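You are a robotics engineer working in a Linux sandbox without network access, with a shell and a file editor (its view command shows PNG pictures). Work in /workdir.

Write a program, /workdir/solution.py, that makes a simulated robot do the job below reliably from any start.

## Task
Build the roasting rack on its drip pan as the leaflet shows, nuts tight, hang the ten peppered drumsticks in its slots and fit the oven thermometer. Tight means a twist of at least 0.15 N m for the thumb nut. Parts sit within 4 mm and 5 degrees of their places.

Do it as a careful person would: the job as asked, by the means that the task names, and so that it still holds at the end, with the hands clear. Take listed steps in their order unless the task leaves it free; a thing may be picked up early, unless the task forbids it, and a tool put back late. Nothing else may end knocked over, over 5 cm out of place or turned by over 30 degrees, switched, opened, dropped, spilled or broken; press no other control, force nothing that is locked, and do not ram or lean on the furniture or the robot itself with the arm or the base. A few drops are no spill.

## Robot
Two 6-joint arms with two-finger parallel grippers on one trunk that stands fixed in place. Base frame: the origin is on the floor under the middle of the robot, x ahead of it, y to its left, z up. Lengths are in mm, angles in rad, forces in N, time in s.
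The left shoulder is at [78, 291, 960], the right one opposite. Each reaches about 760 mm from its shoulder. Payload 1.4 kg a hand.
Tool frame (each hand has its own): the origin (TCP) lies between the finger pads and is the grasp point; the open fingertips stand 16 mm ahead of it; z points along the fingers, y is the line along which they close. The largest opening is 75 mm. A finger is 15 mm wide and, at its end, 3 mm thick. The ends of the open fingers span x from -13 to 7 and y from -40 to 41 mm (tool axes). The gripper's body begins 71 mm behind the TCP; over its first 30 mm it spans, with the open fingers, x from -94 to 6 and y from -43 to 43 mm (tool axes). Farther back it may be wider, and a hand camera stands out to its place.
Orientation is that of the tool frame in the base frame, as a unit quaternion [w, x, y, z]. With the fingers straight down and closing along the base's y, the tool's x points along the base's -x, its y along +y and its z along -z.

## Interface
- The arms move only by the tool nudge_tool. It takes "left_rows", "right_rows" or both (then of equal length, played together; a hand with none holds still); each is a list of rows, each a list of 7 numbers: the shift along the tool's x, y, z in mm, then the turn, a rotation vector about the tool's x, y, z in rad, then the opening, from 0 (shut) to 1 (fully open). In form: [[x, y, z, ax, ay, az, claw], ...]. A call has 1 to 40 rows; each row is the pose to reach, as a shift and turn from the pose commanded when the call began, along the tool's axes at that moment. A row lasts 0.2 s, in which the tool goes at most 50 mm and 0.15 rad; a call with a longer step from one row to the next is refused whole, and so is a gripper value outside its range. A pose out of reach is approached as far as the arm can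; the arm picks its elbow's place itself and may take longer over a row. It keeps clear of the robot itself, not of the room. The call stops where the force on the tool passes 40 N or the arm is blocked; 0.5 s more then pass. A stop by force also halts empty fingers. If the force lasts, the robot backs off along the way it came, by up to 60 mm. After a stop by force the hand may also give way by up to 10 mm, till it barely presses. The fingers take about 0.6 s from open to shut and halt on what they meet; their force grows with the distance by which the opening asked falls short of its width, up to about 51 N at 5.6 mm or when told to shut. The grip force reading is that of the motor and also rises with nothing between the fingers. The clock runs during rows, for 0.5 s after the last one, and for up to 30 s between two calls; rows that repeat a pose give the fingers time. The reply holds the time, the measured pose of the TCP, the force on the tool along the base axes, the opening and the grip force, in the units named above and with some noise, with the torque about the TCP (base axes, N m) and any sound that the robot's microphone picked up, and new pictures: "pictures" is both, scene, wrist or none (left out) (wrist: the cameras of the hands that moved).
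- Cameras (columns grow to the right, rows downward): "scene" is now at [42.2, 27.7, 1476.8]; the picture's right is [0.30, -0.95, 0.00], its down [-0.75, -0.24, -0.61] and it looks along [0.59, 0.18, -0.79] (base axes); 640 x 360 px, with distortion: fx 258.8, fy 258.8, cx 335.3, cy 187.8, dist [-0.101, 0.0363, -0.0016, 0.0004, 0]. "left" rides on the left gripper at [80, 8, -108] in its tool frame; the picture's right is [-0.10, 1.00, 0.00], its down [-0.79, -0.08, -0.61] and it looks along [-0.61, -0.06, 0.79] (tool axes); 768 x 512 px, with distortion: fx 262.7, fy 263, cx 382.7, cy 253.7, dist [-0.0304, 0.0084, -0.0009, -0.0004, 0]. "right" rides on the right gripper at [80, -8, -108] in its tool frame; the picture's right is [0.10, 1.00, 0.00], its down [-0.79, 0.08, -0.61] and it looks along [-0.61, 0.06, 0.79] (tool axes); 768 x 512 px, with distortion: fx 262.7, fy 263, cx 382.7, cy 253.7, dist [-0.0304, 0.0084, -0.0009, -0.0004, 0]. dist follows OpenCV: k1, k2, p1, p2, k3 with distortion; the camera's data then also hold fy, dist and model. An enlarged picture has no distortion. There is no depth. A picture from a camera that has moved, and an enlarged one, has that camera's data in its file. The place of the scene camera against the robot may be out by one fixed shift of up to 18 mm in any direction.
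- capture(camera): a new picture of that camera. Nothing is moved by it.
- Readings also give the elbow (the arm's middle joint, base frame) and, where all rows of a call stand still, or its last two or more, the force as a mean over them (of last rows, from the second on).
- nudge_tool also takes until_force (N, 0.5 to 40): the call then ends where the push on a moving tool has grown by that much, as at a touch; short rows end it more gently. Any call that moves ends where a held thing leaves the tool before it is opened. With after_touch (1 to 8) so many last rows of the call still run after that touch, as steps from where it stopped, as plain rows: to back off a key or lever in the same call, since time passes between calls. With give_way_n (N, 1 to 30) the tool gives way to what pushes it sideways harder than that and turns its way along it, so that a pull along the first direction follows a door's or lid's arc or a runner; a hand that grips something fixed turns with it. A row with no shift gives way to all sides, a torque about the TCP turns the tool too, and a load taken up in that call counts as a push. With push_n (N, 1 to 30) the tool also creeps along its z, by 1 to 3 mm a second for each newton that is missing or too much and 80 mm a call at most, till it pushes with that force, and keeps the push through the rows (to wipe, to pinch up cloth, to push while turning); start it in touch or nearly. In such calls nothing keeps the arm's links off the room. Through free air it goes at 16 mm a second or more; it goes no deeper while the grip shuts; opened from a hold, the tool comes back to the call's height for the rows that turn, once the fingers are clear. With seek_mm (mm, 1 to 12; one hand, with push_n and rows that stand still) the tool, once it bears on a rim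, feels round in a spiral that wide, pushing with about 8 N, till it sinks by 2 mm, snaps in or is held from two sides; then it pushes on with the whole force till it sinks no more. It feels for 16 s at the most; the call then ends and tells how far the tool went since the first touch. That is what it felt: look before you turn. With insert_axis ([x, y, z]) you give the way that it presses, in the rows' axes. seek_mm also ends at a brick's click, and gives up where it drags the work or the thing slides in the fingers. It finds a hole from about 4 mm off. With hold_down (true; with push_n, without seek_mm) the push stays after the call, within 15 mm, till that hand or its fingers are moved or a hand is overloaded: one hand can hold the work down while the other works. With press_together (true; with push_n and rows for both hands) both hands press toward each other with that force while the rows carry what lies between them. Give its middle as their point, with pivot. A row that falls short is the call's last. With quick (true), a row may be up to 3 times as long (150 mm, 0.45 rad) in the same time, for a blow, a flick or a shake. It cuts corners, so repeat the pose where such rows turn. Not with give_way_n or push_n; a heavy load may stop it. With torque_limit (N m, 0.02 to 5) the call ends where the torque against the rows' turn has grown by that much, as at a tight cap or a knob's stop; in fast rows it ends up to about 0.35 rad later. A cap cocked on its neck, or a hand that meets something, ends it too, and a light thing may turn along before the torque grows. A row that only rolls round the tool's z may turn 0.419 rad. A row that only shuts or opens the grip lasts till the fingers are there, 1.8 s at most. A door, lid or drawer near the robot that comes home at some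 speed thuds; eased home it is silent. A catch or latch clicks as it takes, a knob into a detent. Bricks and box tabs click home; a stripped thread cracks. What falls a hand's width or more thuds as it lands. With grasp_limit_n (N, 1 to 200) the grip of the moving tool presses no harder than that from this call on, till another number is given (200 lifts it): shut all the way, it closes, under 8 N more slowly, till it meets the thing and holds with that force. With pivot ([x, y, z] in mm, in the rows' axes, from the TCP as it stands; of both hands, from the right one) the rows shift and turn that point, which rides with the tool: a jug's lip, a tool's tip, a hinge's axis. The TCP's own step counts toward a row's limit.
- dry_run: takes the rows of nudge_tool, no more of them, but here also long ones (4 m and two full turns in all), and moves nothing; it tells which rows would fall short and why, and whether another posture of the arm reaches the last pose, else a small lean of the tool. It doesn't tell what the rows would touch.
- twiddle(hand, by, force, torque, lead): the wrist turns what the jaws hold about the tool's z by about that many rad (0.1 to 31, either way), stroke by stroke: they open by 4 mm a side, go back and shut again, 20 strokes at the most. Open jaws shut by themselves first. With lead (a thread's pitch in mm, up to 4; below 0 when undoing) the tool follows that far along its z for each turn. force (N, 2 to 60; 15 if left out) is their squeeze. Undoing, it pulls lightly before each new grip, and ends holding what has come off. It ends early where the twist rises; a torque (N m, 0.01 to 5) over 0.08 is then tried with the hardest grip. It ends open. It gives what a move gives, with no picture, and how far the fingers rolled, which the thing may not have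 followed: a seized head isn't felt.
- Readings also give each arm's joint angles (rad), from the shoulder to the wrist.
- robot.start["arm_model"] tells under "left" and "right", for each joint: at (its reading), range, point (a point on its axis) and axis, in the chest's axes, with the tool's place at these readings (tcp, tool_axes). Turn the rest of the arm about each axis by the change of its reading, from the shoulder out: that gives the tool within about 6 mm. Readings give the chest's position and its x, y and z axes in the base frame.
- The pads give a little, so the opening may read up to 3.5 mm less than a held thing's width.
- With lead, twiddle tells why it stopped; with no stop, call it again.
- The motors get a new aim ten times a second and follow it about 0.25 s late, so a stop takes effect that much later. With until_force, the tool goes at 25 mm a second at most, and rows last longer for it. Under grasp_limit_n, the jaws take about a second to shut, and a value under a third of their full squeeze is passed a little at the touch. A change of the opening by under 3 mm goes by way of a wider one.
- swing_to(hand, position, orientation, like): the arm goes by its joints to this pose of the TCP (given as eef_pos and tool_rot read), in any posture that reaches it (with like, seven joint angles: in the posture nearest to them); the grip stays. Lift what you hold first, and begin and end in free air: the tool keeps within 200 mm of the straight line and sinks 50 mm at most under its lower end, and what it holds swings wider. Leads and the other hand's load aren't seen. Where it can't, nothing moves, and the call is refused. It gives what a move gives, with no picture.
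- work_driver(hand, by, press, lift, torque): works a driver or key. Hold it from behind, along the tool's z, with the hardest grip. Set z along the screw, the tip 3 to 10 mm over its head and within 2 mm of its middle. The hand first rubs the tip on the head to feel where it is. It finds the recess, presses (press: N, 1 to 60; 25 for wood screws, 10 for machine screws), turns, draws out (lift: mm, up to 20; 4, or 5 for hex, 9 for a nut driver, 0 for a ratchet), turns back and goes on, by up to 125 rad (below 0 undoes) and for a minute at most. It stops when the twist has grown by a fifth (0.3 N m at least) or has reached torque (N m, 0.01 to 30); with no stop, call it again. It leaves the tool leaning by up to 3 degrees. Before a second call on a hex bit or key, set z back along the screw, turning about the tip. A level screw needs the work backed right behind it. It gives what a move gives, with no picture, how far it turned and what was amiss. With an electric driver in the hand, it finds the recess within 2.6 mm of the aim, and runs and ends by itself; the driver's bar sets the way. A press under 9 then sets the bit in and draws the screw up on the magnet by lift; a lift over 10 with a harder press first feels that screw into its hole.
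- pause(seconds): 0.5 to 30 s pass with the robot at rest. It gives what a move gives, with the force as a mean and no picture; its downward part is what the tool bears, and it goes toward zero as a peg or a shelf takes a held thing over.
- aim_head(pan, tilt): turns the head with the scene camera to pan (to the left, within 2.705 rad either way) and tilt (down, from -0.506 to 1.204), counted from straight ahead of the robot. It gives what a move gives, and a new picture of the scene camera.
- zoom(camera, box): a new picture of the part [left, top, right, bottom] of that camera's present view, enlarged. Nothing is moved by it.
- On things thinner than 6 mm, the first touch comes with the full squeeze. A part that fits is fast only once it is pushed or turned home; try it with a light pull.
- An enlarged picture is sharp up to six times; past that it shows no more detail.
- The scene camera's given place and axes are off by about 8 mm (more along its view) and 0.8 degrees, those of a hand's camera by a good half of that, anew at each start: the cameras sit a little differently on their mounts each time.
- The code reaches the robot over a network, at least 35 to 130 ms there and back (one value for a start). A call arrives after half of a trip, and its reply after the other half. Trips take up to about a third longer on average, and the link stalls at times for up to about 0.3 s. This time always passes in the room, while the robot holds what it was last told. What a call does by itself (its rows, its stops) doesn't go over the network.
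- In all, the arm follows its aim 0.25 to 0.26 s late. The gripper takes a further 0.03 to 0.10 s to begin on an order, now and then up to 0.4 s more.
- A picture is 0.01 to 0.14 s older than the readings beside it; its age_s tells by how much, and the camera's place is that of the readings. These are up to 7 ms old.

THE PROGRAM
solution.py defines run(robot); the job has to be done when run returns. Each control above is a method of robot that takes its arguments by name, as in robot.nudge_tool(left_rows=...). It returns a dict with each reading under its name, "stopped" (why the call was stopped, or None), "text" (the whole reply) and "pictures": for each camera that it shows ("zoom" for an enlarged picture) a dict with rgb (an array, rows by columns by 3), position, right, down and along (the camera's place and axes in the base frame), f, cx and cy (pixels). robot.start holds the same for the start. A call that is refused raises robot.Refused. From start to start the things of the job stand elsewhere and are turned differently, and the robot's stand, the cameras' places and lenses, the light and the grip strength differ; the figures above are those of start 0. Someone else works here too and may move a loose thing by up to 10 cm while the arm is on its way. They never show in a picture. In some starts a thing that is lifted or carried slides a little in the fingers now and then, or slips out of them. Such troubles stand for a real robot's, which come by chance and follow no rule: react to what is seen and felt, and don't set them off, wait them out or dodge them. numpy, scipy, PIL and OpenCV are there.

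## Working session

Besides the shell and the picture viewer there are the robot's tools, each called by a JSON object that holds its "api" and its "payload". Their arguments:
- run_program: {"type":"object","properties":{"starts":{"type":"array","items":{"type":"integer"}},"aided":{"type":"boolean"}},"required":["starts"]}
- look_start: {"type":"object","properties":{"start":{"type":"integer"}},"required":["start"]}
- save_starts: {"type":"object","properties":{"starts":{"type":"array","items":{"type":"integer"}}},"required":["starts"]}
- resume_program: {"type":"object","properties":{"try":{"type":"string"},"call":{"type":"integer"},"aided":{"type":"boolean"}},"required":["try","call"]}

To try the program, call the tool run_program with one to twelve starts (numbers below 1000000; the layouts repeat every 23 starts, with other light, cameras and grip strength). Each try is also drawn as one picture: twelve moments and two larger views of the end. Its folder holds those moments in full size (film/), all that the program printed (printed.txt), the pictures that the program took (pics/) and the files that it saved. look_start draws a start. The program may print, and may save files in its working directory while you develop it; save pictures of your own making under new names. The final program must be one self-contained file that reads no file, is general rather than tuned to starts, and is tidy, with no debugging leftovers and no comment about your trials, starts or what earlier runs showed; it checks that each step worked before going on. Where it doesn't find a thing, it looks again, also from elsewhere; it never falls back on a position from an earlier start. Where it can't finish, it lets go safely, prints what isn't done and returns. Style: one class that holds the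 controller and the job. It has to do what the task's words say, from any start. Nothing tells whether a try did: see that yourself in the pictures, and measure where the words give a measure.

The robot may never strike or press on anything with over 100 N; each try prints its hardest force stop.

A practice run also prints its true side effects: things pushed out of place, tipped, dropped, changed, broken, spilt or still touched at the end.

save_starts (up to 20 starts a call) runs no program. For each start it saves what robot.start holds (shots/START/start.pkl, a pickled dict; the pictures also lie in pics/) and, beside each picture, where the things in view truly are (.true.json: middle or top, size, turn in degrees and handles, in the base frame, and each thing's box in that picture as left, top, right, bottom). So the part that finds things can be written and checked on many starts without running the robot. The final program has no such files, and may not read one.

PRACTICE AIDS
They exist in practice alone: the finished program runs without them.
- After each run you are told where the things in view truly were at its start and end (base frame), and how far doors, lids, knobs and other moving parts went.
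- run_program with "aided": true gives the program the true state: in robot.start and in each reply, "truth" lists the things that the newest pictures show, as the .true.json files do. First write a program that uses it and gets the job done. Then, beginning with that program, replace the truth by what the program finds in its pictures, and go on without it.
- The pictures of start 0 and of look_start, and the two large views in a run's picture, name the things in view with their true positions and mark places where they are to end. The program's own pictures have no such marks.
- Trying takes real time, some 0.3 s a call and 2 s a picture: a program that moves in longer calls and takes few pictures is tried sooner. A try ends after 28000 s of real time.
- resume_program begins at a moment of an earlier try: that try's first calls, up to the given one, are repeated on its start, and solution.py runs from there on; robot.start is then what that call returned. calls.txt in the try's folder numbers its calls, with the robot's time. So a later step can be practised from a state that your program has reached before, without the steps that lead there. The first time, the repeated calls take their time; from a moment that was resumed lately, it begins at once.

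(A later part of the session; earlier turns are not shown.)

```bash
cd /workdir; cat src/c_parts.py
```

```text
# The parts. Each has its z axis along its length, pointing up once it is fitted.

def leg_edges(eye, step):
    corners = np.array([[1, 1], [-1, 1], [-1, -1], [1, -1]]) * LEG_HALF
    edges = [line_edges((*corner, 0), (*corner, LEG_LENGTH), int(30 / step) + 2) for corner in corners
             if ((eye[:2] - corner) * corner > 0).any()]
    for z, shows in ((0, eye[2] < 0), (LEG_LENGTH, eye[2] > LEG_LENGTH)):
        end = rectangle_edges((0, 0, z), (LEG_HALF, LEG_HALF), step)
        edges.append(end[faces(eye, end) | shows])
    tip = LEG_LENGTH + STUD_LENGTH
    stud = turned_edges(((LEG_LENGTH + 2, 2.9), (tip, 2.9)), eye, step, ((tip, 2.9),))
    return np.vstack(edges + [stud])


def turned_edges(profile, eye, step, rings):
    """What shows from the eye of a turned shape: the outline of its (height, radius) profile, and these rings."""
    heights, radii = np.array(profile, float).T
    edges = [np.zeros((0, 6))] + [ring_edges((0, 0, z), radius, int(6 * radius / step) + 4) for z, radius in rings]
    for (low, inner), (high, outer) in zip(profile, profile[1:]):
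        cosine = (inner + (eye[2] - low) * (outer - inner) / max(high - low, 1e-3)) / max(np.hypot(*eye[:2]), 1e-3)
        if high - low > 1 and abs(cosine) < 1:
            for angle in np.arctan2(eye[1], eye[0]) + np.array([-1, 1]) * np.arccos(cosine):
                outward = np.array([np.cos(angle), np.sin(angle), 0])
                edges.append(line_edges(inner * outward + low * UP, outer * outward + high * UP, int((high - low) / step) + 1))
    edges = np.vstack(edges)
    sight = eye - edges[:, :3]
    passed = edges[:, None, :3] + (sight / np.linalg.norm(sight, axis=1)[:, None])[:, None] * np.geomspace(1.5, 110, 22)[:, None]
    width = np.interp(passed[..., 2], heights, radii, left=0, right=0)
    hidden = (np.hypot(passed[..., 0], passed[..., 1]) < width - 0.3) & (passed[..., 2] < heights[-1] - 0.1)
    edges = edges[~hidden.any(1)]
    # Edges that fall together in the picture count once.
    across = unit(np.cross(eye, UP + 1e-3))
    cells = edges[:, :3] @ np.c_[across, np.cross(across, unit(eye))] // (0.8 * step)
    return edges[np.unique(cells @ [1, 1000], return_index=True)[1]]


def turned(profile, rings, flatness=1.0):
    """The outline function of a turned shape, which may be flattened along its x axis."""
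    sizes = np.array([flatness, 1, 1])
    return lambda eye, step: turned_edges(profile, eye / sizes, step, rings) * np.tile(sizes, 2)


def plate_edges(eye, step):
    outline = plate_outline(3 * step)
    boss = turned_edges(((0, BOSS_RADIUS), (BOSS_HEIGHT, BOSS_RADIUS)), eye, step, ((BOSS_HEIGHT, BOSS_RADIUS),))
    return np.vstack([outline[~faces(eye, outline)], boss] + [ring_edges((*corner, 0), 4, 10) for corner in CORNERS])


def socket_edges(eye, step):
    return np.vstack([rectangle_edges((0, 0, 0), (half, half), step) for half in (10.5, 6.6)])


def best_guess(random, sight, tips, misses):
    """The change of a part's place that is most likely to let its tips in, after they were stopped at these offsets.

    The place is least sure along the line of sight."""
    if not misses:
        return np.zeros(6)
    along = unit(sight * [1, 1, 0])
    spread = np.array([np.r_[1.0 * along, 0, 0, 0], np.r_[0.65 * np.cross(UP, along), 0, 0, 0], [0, 0, 0, 0, 0, 0.003]])
    changes = random.normal(size=(1500, 3)) * random.choice([1, 1, 2.2], (1500, 1)) @ spread
    offsets = changes[:, None, :2] + changes[:, None, 5:] * np.cross(UP, tips)[:, :2]

    def chances(tried):
        return 0.85 * np.exp(-np.linalg.norm(offsets - tried[:, None], axis=-1).max(-1) ** 4)

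    return changes[np.argmax(chances(offsets[:300]) @ np.prod(1 - chances(np.array(misses)), 0))]


def grey(colour):
    return (colour[..., 1] > 0.85 * colour[..., 0]) & (colour[..., 2] > 0.85 * colour[..., 1])


def pale(colour):
    bright = colour[..., 1] > 0.6 * np.percentile(colour[..., 1], 99)
    return bright & (colour[..., 1] > 0.75 * colour[..., 0]) & (colour[..., 2] > 0.73 * colour[..., 1])


def red(colour):
    return (colour[..., 1] < 0.75 * colour[..., 0]) & (colour[..., 2] > 0.8 * colour[..., 1])


def holds_on(solids, grips, spins=(0,)):
    """Ways to hold a part, as tool poses in its frame, in runs of leans from 0 to 350 degrees.

    A grip is: which solid, the height on the axis, the width there, how far ahead of the TCP it lies, a cost,
    and the degrees by which the jaws are tilted toward the part's axis, if they are. A part that is taken with
    the jaws aslant is squared up by them."""
    rows, about, lean = grid(np.arange(len(grips)), np.array(spins) * DEG, np.arange(0, 360, 10) * DEG)
    solid, height, width, depth, cost, tilt = np.array([(*grip, 0)[:6] for grip in grips], float)[rows].T
    takes, tools = (frame(height[:, None] * UP, spin(0, each * DEG) @ pointing(about, lean)) @ frame(-depth[:, None] * UP)
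                    for each in (tilt, np.round(tilt / 90) * 90))
    for k, tool in enumerate(takes):
        balls = gripper_balls("left", width[k] + 3)
        others = [box(frame((0, 0, z)), half, radius) for j, (z, half, radius) in enumerate(solids) if j != solid[k]]
        own = [box(frame((0, 0, z)), half, radius) for z, half, radius in solids]
        centres = placed(tool, balls[:, :3])
        gaps = np.where(balls[:, 2] < -60, distances(centres, own) - 4, distances(centres, others)) - balls[:, 3]
        cost[k] += np.inf if gaps.min() < 2 else 0
    return Record(takes=takes, tools=tools, heights=height, widths=width, costs=cost)


def planned(part, hold, tool, end, place, final):
    """A move: a part is taken at a tool pose and brought, at another, to a place. The holds of both hands are counted through."""
    holds = part.kind.holds
    hand, hold = divmod(hold, len(holds.costs))
    return Record(part=part, hand=HANDS[hand], height=holds.heights[hold], width=holds.widths[hold],
                  tool=tool, end=end, place=place, final=final)


def end_on(kind, holds):
    """Whether a hand's camera sees a part, at these poses in the tool frame, along its axis, so that its tilt does not show."""
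    return np.abs(unit(placed(inverse(holds), [CAMERA_PLACE])[..., 0, :] - kind.middle * UP)[..., 2]) > 0.89


def kind_of(name, solids, grips=((0, 0, 0, 0, 0),), spins=(0,), **traits):
    usual = dict(count=1, alike=24, landmark=0, squeeze=200, lift=40, depth=16, hover=16, tries=7, tolerance=4, on_top=True, plain=0.33)
    return Record(name=name, solids=solids, holds=holds_on(solids, grips, spins), **{**usual, **traits})


# outline: its edges as seen from a place. solids: swollen boxes (height of the middle, half sizes, swelling).
# tint: a colour that makes up the share 'tinted' within reach of the height 'middle' on its axis; busy: the reach
# within which it shows edges. rests: the tilts, in degrees, at which it can lie, with the height of that middle and
# the headings that look different; wobble: how far off such a tilt it may be. alike: into how many like sectors a
# turn about its axis falls. landmark: one in how many of its edges helps to place a camera while it is loose.
# squeeze and lift: the force and the height with which it is picked up.
# depth: how far it slips into its place; mouth: the edges of what it slips into or over; hover: the gap from which
# it is lined up, so many tries at the most. doubt: the spread of its pose once it is in its place; tolerance: how far off that it may be seen;
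# on_top: whether only what shows of it over the plate counts there; plain: the least score with which it shows.
LEG = kind_of("leg", count=4, outline=leg_edges, solids=((75, (6, 6, 75), 0.5), (156, (0, 0, 7), 2)),
              tint=grey, middle=148, reach=6, tinted=0.2, busy=5, landmark=1,
              rests=((0, 148, range(0, 90, 15)), (90, 6, range(0, 360, 5))), wobble=0.008, alike=4,
              grips=((0, 115, 12, 6, 0), (0, 100, 12, 11, 0.5), (0, 85, 12, 11, 1)), weight=0.15, lift=72,
              depth=SOCKET_TOP - PAN_FLOOR, mouth=socket_edges, hover=38, doubt=(2, 2, 3, 0.008, 0.008, 0.02), tolerance=7,
              on_top=False, plain=0.17)
# The hand's camera has to see a held leg's foot.
LEG.holds.costs += np.clip(np.arccos(unit(inverse(LEG.holds.tools)[:, :3, 3] - CAMERA_PLACE) @ CAMERA_AXIS) / DEG - 34, 0, 6) ** 2 / 4
PLATE = kind_of("plate", outline=plate_edges, solids=((-1.5, (156, 68, 0), 2), (12, (0, 0, 4), 12)),
                tint=grey, middle=0, reach=60, tinted=0.75, busy=8, landmark=1,
                rests=((0, 14, range(0, 180, 3)),), wobble=0.008, alike=2,
                grips=((1, 16, 24, 6, 0),), spins=range(0, 180, 45), weight=0.8, doubt=(0.7, 0.7, 2, 0.012, 0.012, 0.005))
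NUT = kind_of("nut", count=4, solids=((7.5, (4, 4, 0), 8),),
              outline=turned(((0, 7.9), (5.6, 7.9), (5.6, 11.9), (14, 11.9), (14.8, 11)), ((0, 3.25), (0, 7.9), (5.7, 11.9), (14.8, 10.95), (14.8, 3.25))),
              middle=10, rests=((0, 10, [0]), (90, 12, range(0, 360, 20)), (180, 5, [0]), (57.5, 12.2, range(0, 360, 15))), wobble=0.04,
              grips=((0, 10, 24, 9, 0), (0, 10, 24, 11.5, 1.2), (0, 10, 24, 14, 3), (0, 7.5, 15, 9, 4, 90), (0, 7.5, 15, 9, 4, -90)),
              weight=0.03, depth=6.7, mouth=turned(((-13, 2.85), (-1, 2.85), (0, 2.2)), ((-13, 4), (0, 2.2))),
              doubt=(0.7, 0.7, 3, 0.003, 0.003, 0.01))
DRUMSTICK = kind_of("drumstick", count=10,
                    outline=turned(((-114, 8), (-108, 16.7), (-98, 21.4), (-86, 23.4), (-74, 22.2), (-62, 18.7), (-48, 14), (-34, 9.5),
                                    (-22, 7.4), (-8, 6.9), (-1, 7), (0, 11), (3.5, 14.2), (11.7, 14.2), (16, 10.5)),
                                   ((-114, 8), (0, 11), (16, 10.5)), 0.855),
                    solids=((8, (4, 4, 0), 9), (-20, (0, 0, 16), 7), (-55, (0, 0, 5), 15), (-86, (0, 0, 5), 22)),
                    tint=pale, middle=-80, reach=12, tinted=0.5, busy=16, landmark=5,
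                    rests=((93, 18.5, range(0, 360, 6)),), wobble=0.008,
                    grips=[(0, KNUCKLE, 28, 8, (tilt / 9.5) ** 2, tilt) for tilt in (0, 15, -15, 27, -27)], weight=0.1, squeeze=4.5, lift=6,
                    doubt=(2, 7, 0.4, 0.012, 0.012, 0.25), tolerance=2.8, plain=0.27)
# A drumstick has least far to swing in the fingers if its thick end lies on the camera's side.
DRUMSTICK.holds.costs += 8 * (DRUMSTICK.holds.tools[:, 2, 0] > 0)
THERMOMETER = kind_of("thermometer", solids=((33, (0, 0, 31), 2.5), (73, (13, 13, 0), 7)),
                      outline=turned(((0, 0.5), (4, 2), (66, 2), (68, 22), (80, 22)), ((68, 22), (80, 22))),
                      tint=grey, middle=73, reach=22, tinted=0.05, busy=14,
                      rests=((72, 23, range(0, 360, 8)), (90, 22, range(0, 360, 8)), (180, 7, [0]), (63, 28, range(0, 360, 8)),
                             (160, 13, range(0, 360, 30))), wobble=0.05,
                      grips=((1, 74, 44, 6, 0), (1, 74, 44, 12, 0.8), (0, 55, 4, 12, 2), (0, 45, 4, 9, 0.5), (0, 25, 4, 9, 1),
                             (0, 8, 4, 11, 3), *((0, 8 + abs(tilt) * 0.6, 4, 12, 6, tilt) for tilt in (-38, -30, 30, 38))),
                      weight=0.04, lift=80,
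                      depth=STEM_LENGTH, mouth=turned(((-BOSS_HEIGHT, BOSS_RADIUS), (0, BOSS_RADIUS)), ((0, BOSS_RADIUS), (0, 2.6))),
                      hover=14, tries=3, doubt=(0.8, 0.8, 2.5, 0.02, 0.02, 0.01))
THERMOMETER.holds.costs += 3 * end_on(THERMOMETER, inverse(THERMOMETER.holds.tools))
POST = kind_of("post", outline=turned(((0, 12), (70, 12)), ((70, 12), (70, 3.5))), solids=((32, (3, 3, 28), 10),),
               tint=red, middle=68, reach=8, tinted=0.3, busy=8, landmark=3, rests=((0, 68, [0]),), wobble=0.005)

# The leaflet's steps: each part with its place on the pan.
STEPS = ([(LEG, frame((*corner, PAN_FLOOR))) for corner in CORNERS] + [(PLATE, frame((0, 0, PLATE_TOP)))]
         + [(NUT, frame((*corner, PLATE_TOP))) for corner in CORNERS]
         + [(DRUMSTICK, frame((x, y, PLATE_TOP), spin(2, np.pi / 2))) for y in (SLOT_SEAT, -SLOT_SEAT) for x in SLOTS]
         + [(THERMOMETER, frame((0, 0, PLATE_TOP + BOSS_HEIGHT - STEM_LENGTH)))])


def part_at(kind, pose, fitted=False):
    return Record(kind=kind, pose=pose, fitted=fitted, tight=False, allowance=0)


def resting_spread(kind):
    return np.diag([3.5, 3.5, {"nut": 2.5, "drumstick": 0.5}.get(kind.name, 1), kind.wobble, kind.wobble, 0.07]) ** 2


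def part_edges(kind, pose, eye, step):
    return edges_at(pose, kind.outline(placed(inverse(pose), [eye])[0], step))


def part_boxes(kind, pose):
    return [box(pose @ frame((0, 0, z)), half, radius) for z, half, radius in kind.solids]


def part_balls(kind, pose):
    balls = []
    for z, half, radius in kind.solids:
        slim = max(half[:2]) < 8
        spans = [np.zeros(1) if slim and axis < 2 else np.linspace(-size, size, int(np.ceil(size / (6 if slim else 14))) + 1)
                 for axis, size in enumerate(half)]
        centres = placed(pose, np.array(grid(*spans)).T + z * UP)
        balls.append(np.c_[centres, np.full(len(centres), radius + slim * 1.2 * half[0])])
    return np.vstack(balls)


def surroundings(kind, pose, margin):
    """Points that enclose a part, with a margin."""
    balls = part_balls(kind, pose)
    return (balls[:, None, :3] + np.vstack([np.eye(3), -np.eye(3)]) * (balls[:, None, 3:] + margin)).reshape(-1, 3)


def knuckle_of(poses):
    return poses[..., :3, 3] + KNUCKLE * poses[..., :3, 2]


def hanging(knuckles, across):
    """The poses of drumsticks that swing down from their knuckles about these axes."""
    forward = unit(np.cross(across, UP))
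    axes = np.stack([forward, across, np.cross(forward, across)], -1)
    return frame(knuckles - KNUCKLE * axes[..., 2], axes)


def swung(view, pose):
    """A held drumstick's pose in the tool frame, swung and shifted between the pads to where the view shows it."""
    swing, aside, slip = grid(np.arange(-48, 49, 3) * DEG, np.arange(-12, 13, 3) * DEG, np.arange(-6, 7, 3))
    knuckles = knuckle_of(pose) + slip[:, None] * np.cross((0, 1, 0), CAMERA_AXIS)
    poses = frame(knuckles, spin(0, aside) @ spin(1, swing) @ pose[:3, :3]) @ frame(-KNUCKLE * UP)
    scores = pose_scores(view, edge_field(view.soft, 2.5), DRUMSTICK, poses)
    return poses[np.argmax(scores - 0.06 * np.hypot(swing, 2 * aside) - 0.004 * np.abs(slip))]


def knuckle_holds(knuckles, headings, leans):
    return frame(knuckles, pointing(headings, leans)) @ frame((0, 0, -8))


def nut_holds(nut, headings, lean):
    """Tool poses round an upright nut, at which the fingertips stay just above its underside."""
    return frame(nut[:3, 3] + (5 + 7 * np.cos(lean) + 8 * np.sin(lean)) * UP, pointing(headings, lean)) @ frame((2, 0, -9))


def middle_of(kind, poses):
    return poses[..., :3, 3] + kind.middle * poses[..., :3, 2]


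def posed(kind, middles, axes):
    return frame(middles - kind.middle * axes[..., 2], axes)


def moved_about_middle(kind, pose, change):
    return posed(kind, middle_of(kind, pose) + change[..., :3], turn(change[..., 3:]) @ pose[..., :3, :3])


def rested(kind, pose):
    """The pose, tilted about its middle to the nearest way of resting."""
    tilt = np.arccos(np.clip(pose[2, 2], -1, 1))
    nearest = min((rest[0] * DEG for rest in kind.rests), key=lambda rest: abs(rest - tilt))
    return moved_about_middle(kind, pose, np.r_[0, 0, 0, (nearest - tilt) * unit(np.cross(UP, pose[:3, 2]))])


def pose_scores(view, field, kind, poses, step=5):
    """How well the part, at each of these poses, explains edges in the view."""
    eyes = ((view.pose[:3, 3] - poses[:, :3, 3])[:, None] @ poses[:, :3, :3])[:, 0]
    sectors = np.round(5 * eyes / np.linalg.norm(eyes, axis=1)[:, None]) @ [1, 16, 256]
    scores = np.zeros(len(poses))
    for sector in np.unique(sectors):
        group = sectors == sector
        scores[group] = edge_scores(view, field, edges_at(poses[group], kind.outline(eyes[group].mean(0), step)))
    return scores


def fit_part(views, kind, pose, spread, boxes=(), reaches=(5, 3, 2)):
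    """Fits a part's pose, of which the spread is given about its middle, to its edges in the views."""
    outlines = {}
    for view in views:
        edges = kind.outline(placed(inverse(pose), [view.pose[:3, 3]])[0], 2.5)
        outlines[id(view)] = edges[in_sight(view.pose[:3, 3], placed(pose, edges[:, :3]), boxes)]
    fit = fit_edges(views, lambda change, view: edges_at(moved_about_middle(kind, pose, change), outlines[id(view)]), spread, reaches)
    fit.pose = moved_about_middle(kind, pose, fit.values)
    return fit


def apart(kind, poses, scores, gap, most):
    """The best poses, no two of which are alike."""
    ends = np.hstack([middle_of(kind, poses), 30 * poses[:, :3, 2]])
    chosen, scores = [], scores.copy()
    while len(chosen) < most and scores.max(initial=-1) > 0:
        chosen.append(np.argmax(scores))
        scores[np.linalg.norm(ends - ends[chosen[-1]], axis=1) < gap] = -1
    return poses[chosen]


def search(view, kind, spots, rests, random, most):
    """Parts that rest in these ways at any of these spots on the ground, as fits, the best first."""
    if not len(spots):
        return []
    scale = view.focal / np.median(np.linalg.norm(spots - view.pose[:3, 3], axis=1))
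    if kind is NUT:
        return search_nuts(view, spots, scale, random, most + 2)
    field, shown = edge_field(view.soft, max(1, 0.9 * scale)), view.mask == 0
    tinted = cv2.GaussianBlur((kind.tint(view.soft + 4) & shown).astype(np.float32), (0, 0), kind.reach * scale / 2)
    busy = cv2.GaussianBlur(np.linalg.norm(field, axis=2) * shown, (0, 0), kind.busy * scale)
    likely = ((tinted > kind.tinted) & (busy > 0.03 + 0.5 / kind.busy)).astype(np.uint8)
    poses = []
    for tilt, height, headings in rests:
        pixels = project(view, spots + height * UP)
        middles = spots[(sample(likely, pixels) > 0) & in_view(view, pixels)] + height * UP
        poses += [posed(kind, middles, spin(2, heading * DEG) @ spin(1, tilt * DEG)) for heading in headings]
    poses = np.concatenate(poses)
    if not len(poses):
        return []
    poses = apart(kind, poses, pose_scores(view, edge_field(view.soft, 2 * scale), kind, poses, 9), 14, 6 * most + 24)
    for size in (1, 0.5):
        tried = moved_about_middle(kind, poses[:, None], size * random.normal(size=(len(poses), 40, 6)) * [2, 2, 0, 0, 0, 0.05])
        scores = pose_scores(view, field, kind, tried.reshape(-1, 4, 4)).reshape(-1, 40)
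        poses = tried[np.arange(len(poses)), scores.argmax(1)]
    fits = [fit_part([view], kind, pose, resting_spread(kind), (), (3, 2, 2)) for pose in apart(kind, poses, scores.max(1), 10, 2 * most + 6)]
    for fit in fits:
        fit.score = pose_scores(view, field, kind, fit.pose[None], 2.5)[0]
    return sorted(fits, key=lambda fit: -fit.score)


def search_nuts(view, spots, scale, random, most):
    """The same for nuts, at a scale in pixels per mm. Each patch of brass is tried in every way of resting."""
    brass = cv2.GaussianBlur(np.clip(np.log((view.soft[..., 1] + 3) / (view.soft[..., 2] + 3)), 0.3, 1.3), (0, 0), 0.5 * scale)
    rough, fine = edge_field(np.float32(40 * scale) * brass[..., None], scale), edge_field(view.soft * np.float32(max(1, scale / 3)), max(1, scale / 2))
    pixels = project(view, spots + 9 * UP)
    patches = sample(cv2.GaussianBlur(brass, (0, 0), 5 * scale) - cv2.GaussianBlur(brass, (0, 0), 14 * scale), pixels) * in_view(view, pixels)
    fits = []
    while len(fits) < most and patches.max() > 0.06:
        away = np.linalg.norm(pixels - pixels[patches.argmax()], axis=1) / scale
        near = spots[np.argsort(away)[:min(200, (away < 11).sum())]]
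        poses = np.array([posed(NUT, near + height * UP, spin(2, heading * DEG) @ spin(1, tilt * DEG))
                          for tilt, height, headings in NUT.rests for heading in headings])
        for field, size in ((rough, 0.8), (fine, 0.4), (fine, 0)):
            scores = pose_scores(view, field, NUT, poses.reshape(-1, 4, 4), 2.5).reshape(poses.shape[:2])
            poses = poses[np.arange(len(poses)), scores.argmax(1)]
            poses = moved_about_middle(NUT, poses[:, None], size * random.normal(size=(len(poses), 60, 6)) * [2, 2, 0, 0, 0, 0.12])
        tried = [fit_part([view], NUT, pose, resting_spread(NUT)) for pose in poses[np.argsort(-scores.max(1))[:14], 0]]
        for fit in tried:
            fit.score = pose_scores(view, fine, NUT, fit.pose[None], 2.5)[0] + patches.max() - 0.2
        fits.append(max(tried, key=lambda fit: fit.score + fit.share))
        patches[away < 17] = 0
    return sorted(fits, key=lambda fit: -fit.score)


def refit(view, kind, pose, spread, boxes, random):
    """Fits a part that should be near a pose, also if it is some way off."""
    fit = fit_part([view], kind, pose, spread, boxes)
    for stages in (((2, 3), (0.8, 2), (0.4, 1.2)), ((5, 5), (2, 3), (0.8, 2), (0.4, 1.2))):
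        if fit.share < 0.85:
            changes = np.zeros((1, 6))
            for size, blur in stages:
                changes = changes[random.integers(len(changes), size=800)] + size * random.multivariate_normal(np.zeros(6), spread, 800)
                scores = pose_scores(view, edge_field(view.soft, blur * view.scale), kind, moved_about_middle(kind, pose, changes))
                changes = changes[np.argsort(-scores)[:20]]
            second = fit_part([view], kind, moved_about_middle(kind, pose, changes[0]), 2 * spread, boxes, (4, 3, 2))
            oddness = np.sqrt(changes[0] @ np.linalg.solve(spread, changes[0]))
            fit = second if second.share > fit.share + 0.04 + 0.018 * oddness else fit
    return fit


def fit_in_place(view, kind, pose, boxes, random):
    """Fits a part that should be in its place on the rack; the fit also has a score of how plainly it shows."""
    eye, doubt = view.pose[:3, 3], np.array(kind.doubt)

    def shown(at):
        edges = part_edges(kind, at, eye, 2)
        return edges[in_sight(eye, edges[:, :3], boxes) & (edges[:, 2] > PLATE_TOP - 2 if kind.on_top else True)]

    edges, shifts = shown(pose), random.uniform(-3, 3, (1500, 3)) * doubt[:3]
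    if len(edges) < 12:
        return Record(pose=pose, score=0)
    for blur in (1.4, 0.7):
        field = edge_field(view.soft, blur * view.scale)
        scores = edge_scores(view, field, edges_at(frame(shifts), edges[::len(edges) // 150 + 1])) - 0.003 * np.linalg.norm(shifts, axis=1)
        best = shifts[np.argsort(-scores)[:20]]
        shifts = best[random.integers(20, size=400)] + random.normal(size=(400, 3)) * np.minimum(doubt[:3] / 2, 1)
    fit = fit_part([view], kind, shifted(pose, best[0]), np.minimum(doubt, 2), boxes, (3, 2, 2))
    fit.score = edge_scores(view, field, shown(fit.pose)[None])[0]
    if kind is DRUMSTICK:
        # The knuckle is lighter than the plate between the slots.
        spots = placed(fit.pose, ring_edges((0, 0, 14), 7, 24)[:, :3]), np.array(grid(pose[0, 3] + np.array([-27, 27]), pose[1, 3] * np.linspace(0.4, 1.3, 9), [PLATE_TOP])).T
        knuckle, plate = (np.median(sample(view.soft, project(view, each))[:, 1]) for each in spots)
        fit.score *= knuckle > 1.08 * plate
    return fit


def traced_to_foot(view, hold):
    """A held leg's pose, turned between the pads till its foot lies where its near face is first seen to end."""
    edges = part_edges(LEG, hold, view.pose[:3, 3], 0.6)
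    across = (np.abs(edges[:, 4]) > 0.7) & (np.abs(edges[:, 1] - hold[1, 3]) < 4)
    foot = edges[across & (np.abs(placed(inverse(hold), edges[:, :3])[:, 2]) < 0.1), :3]
    if not len(foot):
        return hold
    turns = frame((0, 0, 8), spin(1, np.arange(-0.13, 0.1, 0.002))) @ frame((0, 0, -8))
    colours = sample(view.soft, project(view, placed(turns, foot))).mean(1)
    steps = colours[9:-3] - colours[3:-9]
    sudden = np.flatnonzero(np.linalg.norm(2 * steps - colours[12:] + colours[:-12], axis=1) > 5.5)
    if not len(sudden):
        return hold
    return turns[6 + sudden[0] + np.argmax(np.linalg.norm(steps[sudden[0]:sudden[0] + 14], axis=1))] @ hold


def find_leaflet(view):
    """The pose of the leaflet, a grey card that leans back on the yellow wood behind the mat."""
    x, y, yaw = grid(np.arange(195, 300, 4), np.arange(-120, 121, 4), np.arange(-21, 22, 1.5) * DEG)
    poses = frame(np.c_[x, y, np.full(len(x), TABLE_TOP + 2)], spin(2, yaw) @ spin(1, -60 * DEG))
    field = edge_field(np.log(view.soft + 10) @ np.float32([[150], [0], [-150]]), 1.5)
    return poses[np.argmax(edge_scores(view, field, edges_at(poses, rectangle_edges((148, 0, 0), (148, 210), 30))))]


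def finger_boxes(opening):
    """The fingers, in the tool frame."""
    return [block((back, side * (opening / 2 + 1) - (side < 0) * thick, low), (7, side * (opening / 2 + 1) + (side > 0) * thick, high))
            for side in (-1, 1) for low, high, back, thick in ((0, 15, -12, 3), (-15, 0, -25, 6), (-40, -15, -45, 12))]


RACK = corners_of((-170, -95, PAN_FLOOR), (170, 95, PLATE_TOP + 20))
UNSEEN = ("ground", "pan", "leaflet", "robot", "unexplored")
FIXTURES = UNSEEN + ("holders", "sockets")
```

```bash
cd /workdir; cat src/d_arm.py
```

```text
class Trouble(Exception):
    """A step that did not work."""


class RackBuilder:
    def __init__(self, robot):
        self.robot, self.troubles = robot, (Trouble, robot.Refused)
        self.random = np.random.default_rng(1)
        self.site = self.mat = self.leaflet = self.head_error = np.eye(4)
        self.gains = {camera: np.ones(3) for camera in HANDS + ("scene",)}
        self.obstacles = {}
        self.parts, self.holders, self.vain_spots = [], [], []
        self.arms = {hand: Record(errors=ERROR_PRIOR[0].copy(), covariance=np.diag(ERROR_PRIOR[1] ** 2),
                                  opening=FULL_OPENING, direction=np.zeros(6), trim=np.zeros((2, 6)), seen_at=None,
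                                  in_step=True, aim=np.eye(4), spurned=[], part=None, hold=None, grip_width=None,
                                  source=None, lifted=None) for hand in HANDS}
        self.note(robot.start)
        for hand, arm in self.arms.items():
            arm.command = arm.read
            arm.mount = inverse(arm.read) @ camera_pose(robot.start["pictures"][hand])

    # The arms' readings, and where the arms truly are

    def call(self, control, **arguments):
        return self.note(getattr(self.robot, control)(**arguments))

    def note(self, reply):
        for hand, arm in self.arms.items():
            if hand + "_eef_pos" in reply:
                axes = Rotation.from_quat(np.roll(reply[hand + "_tool_rot"], -1)).as_matrix()
                arm.read = frame(reply[hand + "_eef_pos"], axes)
                arm.width = reply[hand + "_gripper_width"]
                arm.force, arm.torque = np.array(reply[hand + "_ft_force"]), np.array(reply[hand + "_wrist_torque"])
        return reply

    def load(self, hand):
        part = self.arms[hand].part
        return 0.0 if part is None else part.kind.weight

    def held(self, hand, tools=None):
        """The held part's pose, now or at these tool poses."""
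        arm = self.arms[hand]
        tools = self.tool(hand) if tools is None else tools
        return hanging(knuckle_of(tools @ arm.hold), tools[..., :3, 1]) if arm.part.kind is DRUMSTICK else tools @ arm.hold

    def motor_joints(self, hand):
        return joints_for(shifted(self.arms[hand].read, -SHOULDER[hand]))

    def lead(self, hand):
        """How far each joint's command is ahead of the joint."""
        return joints_for(shifted(self.arms[hand].command, -SHOULDER[hand])) - self.motor_joints(hand)

    def joint_errors(self, hand, joints, lead, errors=None):
        errors = self.arms[hand].errors if errors is None else errors
        offset, sag, slack, lag, passing = errors[:30].reshape(5, 6)
        torques = gravity_torques(joints, self.load(hand))
        return offset + passing + sag * torques + slack * np.tanh(torques / 0.1) + lag * np.tanh(lead / 0.003)

    def joints(self, hand, errors=None):
        joints = self.motor_joints(hand)
        return joints + self.joint_errors(hand, joints, self.lead(hand), errors)

    def shoulder(self, hand, errors=None):
        errors = self.arms[hand].errors if errors is None else errors
        return inverse(self.site) @ frame(SHOULDER[hand] + errors[SHOULDER_SHIFT])

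    def tool(self, hand, errors=None):
        return self.shoulder(hand, errors) @ link_frames(self.joints(hand, errors))[-1]

    def camera(self, hand, errors=None):
        errors = self.arms[hand].errors if errors is None else errors
        return self.tool(hand, errors) @ nudged(self.arms[hand].mount, errors[MOUNT])

    def solve(self, hand, poses):
        return joints_for(inverse(self.shoulder(hand)) @ poses)

    def margin(self, hand, joints):
        return np.minimum(joint_margin(joints), joint_margin(joints - self.arms[hand].errors[:6]))

    def reachable(self, hand, way):
        """A way from where the tool is, as far as the arm can follow it."""
        margins = self.margin(hand, self.solve(hand, way))
        return way[np.cumprod(margins >= min(0.02, margins[0])).astype(bool)]

    # Planning

    def boxes(self, skip=()):
        """The things around, without the fixtures of these names and without these parts."""
        boxes = [each for name, group in self.obstacles.items() if name not in skip for each in group]
        for part in self.parts:
            if part.pose is not None and not any(part is other for other in skip):
                boxes += part_boxes(part.kind, part.pose)
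        return boxes

    def clearance(self, hand, joints, boxes, opening, graded=False):
        """For each set of joint angles: the least gap between the boxes and the arm with its load.

        Graded, the load is left out, and a gap counts for less the farther it is from the fingertips."""
        frames, part = self.shoulder(hand) @ np.array(link_frames(joints)), self.arms[hand].part
        groups = [(frames[link], balls) for link, balls in ARM_BALLS + ((6, gripper_balls(hand, opening)),)]
        if part is not None and not graded:
            groups.append((self.held(hand, frames[6]), part_balls(part.kind, np.eye(4))))
        centres = np.concatenate([placed(poses, balls[:, :3]) for poses, balls in groups], -2)
        gaps = distances(centres, boxes) - np.concatenate([balls[:, 3] for _, balls in groups])
        if graded:
            gaps /= 1 + np.minimum(np.linalg.norm(centres - placed(frames[6], [(0, 0, 12)]), axis=-1), 200) / 70
        return gaps.min(-1)

    def strain(self, hand, ways, boxes, opening, least=2.0):
        """How tight each way, a stack of tool poses, is for the arm; infinite where it cannot be taken.

        A way that begins near a pose at which the arm has just met with trouble counts as tighter."""
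        joints = self.solve(hand, ways)
        margin = self.margin(hand, joints).min(-1)
        room = np.where(margin > 0.07, 8.0, -1)
        for k in range(ways.shape[1]):
            left = np.flatnonzero(room > least)
            for some in np.array_split(left, len(left) // 500 + 1) if len(left) else ():
                room[some] = np.minimum(room[some], self.clearance(hand, joints[some, k], boxes, opening, graded=True))
        awkward = 0.25 * np.abs(joints[:, 0, 4:]).sum(1) + 2 * np.exp(-np.maximum(margin, 0) / 0.12)
        for pose in self.arms[hand].spurned:
            awkward += 4 * np.exp(-((((ways[:, 0] - pose) / [0.4, 0.4, 0.4, 150]) ** 2).sum((1, 2))))
        return np.where(room > least, 6 / np.maximum(room, 0.5) + awkward, np.inf)

    def route(self, hand, goal, gap=16):
        """Corner points, as joint angles, of a way to the goal that keeps this gap, or a narrow one if it must."""
        lever = np.array([450, 450, 400, 250, 170, 110])
        ends = np.array([self.joints(hand), goal])
        around = self.boxes(), max(self.arms[hand].opening, self.arms[hand].width)
        tightness = self.clearance(hand, ends, *around) - 1.5

        def free(joints):
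            away = np.linalg.norm((joints[:, None] - ends) * lever, axis=2)
            return self.clearance(hand, joints, *around) > np.minimum(gap, (tightness + gap / 270 * away).min(1))

        def passable(a, b):
            return free(np.linspace(a, b, int(np.linalg.norm((b - a) * lever) / 18) + 3)).all()

        if passable(*ends):
            return ends
        scatter = self.random.normal(size=(400, 6)) * self.random.choice([40, 80, 160], (400, 1)) / lever
        nodes = ends[0] + (ends[1] - ends[0]) * np.clip(self.random.uniform(-0.4, 1.4, (400, 1)), 0, 1) + scatter
        tools = link_frames(np.linspace(*ends, 5))[-1]
        lifts = np.array([(back, up) for back in (0, 50) for up in (25, 50, 90, 130, 170, 220)])
        lifted = shifted(tools[:, None], lifts[:, 1:] * UP - lifts[:, :1] * tools[:, None, :3, 2])
        nodes = np.vstack([joints_for(lifted.reshape(-1, 4, 4)), nodes])
        nodes = nodes[self.margin(hand, nodes) > 0.07]
        nodes = np.vstack([ends, nodes[free(nodes)]])
        lengths = np.linalg.norm((nodes[:, None] - nodes) * lever, axis=2) + 40
        checked = set()
        for _ in range(400):
            previous = dijkstra(lengths, indices=1, return_predecessors=True)[1]
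            way = [0]
            while way[-1] > 1 or len(way) == 1:
                way.append(previous[way[-1]])
            if way[-1] != 1:
                break
            for a, b in zip(way, way[1:]):
                if (a, b) not in checked and not passable(nodes[a], nodes[b]):
                    lengths[a, b] = lengths[b, a] = np.inf
                    break
                checked.add((a, b))
            else:
                return nodes[way]
        if gap > 6:
            return self.route(hand, goal, 6)
        raise Trouble("no free way for the %s arm" % hand)

    # Moving

    def send(self, hand, commands, **options):
        """Plays commanded tool poses, given in the base frame."""
        arm = self.arms[hand]
        limit = np.array([48, 0.145]) * (3 if options.get("quick") else 1)
        poses = [arm.command]
        for pose in commands:
            step = np.linalg.norm(difference(pose, poses[-1]).reshape(2, 3), axis=1)
            poses.extend(between(poses[-1], pose, int((step / limit).max()) + 1))
        poses = np.array(poses[1:])
        while len(poses):
            relative = inverse(arm.command) @ poses[:40]
            turns = turn_of(relative[:, :3, :3])
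            count = np.argmax(np.r_[np.linalg.norm(turns, axis=1) > 2.8, True])
            rows = np.c_[relative[:, :3, 3], turns, np.full(len(turns), arm.opening / FULL_OPENING)][:count]
            reply = self.call("nudge_tool", **{hand + "_rows": rows.tolist()}, **options)
            arm.command, poses = poses[count - 1], poses[count:]
            if reply["stopped"] or "short" in reply["text"]:
                arm.command, arm.in_step = arm.read, False
                raise Trouble("the %s arm was stopped: %s" % (hand, reply["stopped"] or "it cannot get there"))

    def follow(self, hand, path, learn=0.3, opening=None, onward=False, **options):
        """Goes along true joint angles, leading each joint by its friction and its errors, and learns a share of its miss.

        An opening is set first. Onward, a joint is only turned round where the path itself turns it."""
        arm, load = self.arms[hand], self.load(hand)
        if np.isnan(path).any():
            raise Trouble("a way leaves the %s arm's reach" % hand)
        if not arm.in_step:
            self.get_in_step(hand)
        start = last = path[0] if onward else self.joints(hand)
        directions = []
        for joints in path:
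            moving = np.abs(joints - last) > 4e-4
            arm.direction, last = np.where(moving, np.sign(joints - last), arm.direction), np.where(moving, joints, last)
            directions.append(arm.direction)
        directions = np.array(directions)
        motors = path - self.joint_errors(hand, path - arm.errors[:6], directions)
        motors += directions * friction_play(gravity_torques(motors, load)) + load_lead(motors, load)
        motors += np.where(directions > 0, arm.trim[1], arm.trim[0])
        commands = list(shifted(link_frames(motors)[-1], SHOULDER[hand]))
        if opening not in (None, arm.opening):
            arm.opening, commands = opening, [arm.command] + commands
        self.send(hand, commands, **options)
        if learn and arm.in_step:
            miss = np.clip(path[-1] - self.joints(hand), -0.02, 0.02) * (np.abs(path - start).max(0) > 4e-4)
            arm.trim[(arm.direction > 0).astype(int), np.arange(6)] += learn * miss
            arm.trim = np.clip(arm.trim, -0.03, 0.03)

    def get_in_step(self, hand):
        """After a stop the commanded pose is unknown; this sets it anew."""
        arm = self.arms[hand]
        joints, sign = self.motor_joints(hand), MIRROR[hand]
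        like = [sign * joints[0], joints[1], 0, joints[2], joints[3], sign * joints[4] + np.pi / 2, sign * joints[5]]
        pose = arm.read
        try:
            self.call("swing_to", hand=hand, position=pose[:3, 3].tolist(), like=[float(v) for v in like],
                      orientation=np.roll(Rotation.from_matrix(pose[:3, :3]).as_quat(), 1).tolist())
            arm.command, arm.in_step = pose, True
        except self.robot.Refused:
            arm.in_step = False

    def travel(self, hand, goal, pace=1.0):
        """Takes the tool to a pose, or the arm to joint angles, through free air."""
        goal = goal if goal.ndim == 1 else self.solve(hand, goal)
        if self.margin(hand, goal) < 0.01:
            raise Trouble("a pose is out of the %s arm's reach" % hand)
        self.arms[hand].aim = self.shoulder(hand) @ link_frames(goal)[-1]
        corners, path = self.route(hand, goal), []
        for a, b in zip(corners, corners[1:]):
            tools = link_frames(np.linspace(a, b, 9))[-1]
            steps = np.array([np.linalg.norm(difference(*pair).reshape(2, 3), axis=1) for pair in zip(tools, tools[1:])])
            path.extend(a + (b - a) * eased(int(8 * (steps / [44, 0.13]).max() / pace) + 1)[:, None])
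        self.follow(hand, np.array(path + path[-1:]))

    def glide(self, hand, goal):
        """Goes along a straight line if that is free, which keeps the jaws level."""
        joints = self.solve(hand, between(self.tool(hand), goal, 16))
        if self.margin(hand, joints).min() > 0.03 and self.clearance(hand, joints, self.boxes(), self.arms[hand].width).min() > 2:
            self.slide(hand, goal, step=24)
        else:
            self.travel(hand, goal, pace=0.6)

    def slide(self, hand, goal, step=12.0, learn=0.3):
        """Takes the tool along a straight line."""
        start = self.tool(hand)
        length, angle = np.linalg.norm(difference(goal, start).reshape(2, 3), axis=1)
        path = self.solve(hand, between(start, goal, int(max(length, angle * 300) / step) + 1))
        if self.margin(hand, path)[-1] < 0:
            raise Trouble("a line leaves the %s arm's reach" % hand)
        self.follow(hand, np.vstack([path[0] + 0.7 * (self.joints(hand) - path[0]), path]), learn)

    def settle(self, hand, goal, tolerance, tips=((0, 0, 10),), tries=3, height=1.0):
        """Creeps down to a pose, each joint from one side only, until these points of the tool are where the goal has them."""
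        end, above = self.solve(hand, shifted(goal, np.array([[0], [5]]) * UP))
        sides = np.where(np.abs(above - end) < 1e-5, -self.arms[hand].direction, np.sign(above - end))
        path = end + sides * np.maximum(np.abs(above - end), 0.007) * np.r_[1, np.linspace(1, 0, 9)][:, None]
        for _ in range(tries):
            self.follow(hand, path, learn=0.7)
            if np.linalg.norm((placed(goal, tips) - placed(self.tool(hand), tips)) * [1, 1, height], axis=1).max() < tolerance:
                break

    def plumb(self, hand, tool, start, end, step=2.5):
        """Goes straight down or up from one height over a tool pose to another."""
        heights = np.linspace(start, end, int(abs(end - start) / step) + 2)
        self.follow(hand, self.solve(hand, shifted(tool, heights[:, None] * UP)), learn=0, onward=True)

    def set_jaws(self, hand, opening, force=None):
        """Opens the jaws to a width, or shuts them with a force; returns the width that they reach."""
        arm = self.arms[hand]
        arm.opening = float(np.clip(opening, 0, FULL_OPENING))
        self.send(hand, [arm.command], **({} if force is None else {"grasp_limit_n": force}))
        return arm.width

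    def park(self, but=None):
        """Takes the arms out of the way, but for one."""
        for hand in HANDS:
            resting = np.array([-MIRROR[hand] * 1.1, -0.1, 1.55, 1.1, 0, 0])
            if hand != but and np.abs(self.joints(hand) - resting).max() > 0.15:
                self.travel(hand, resting)
```

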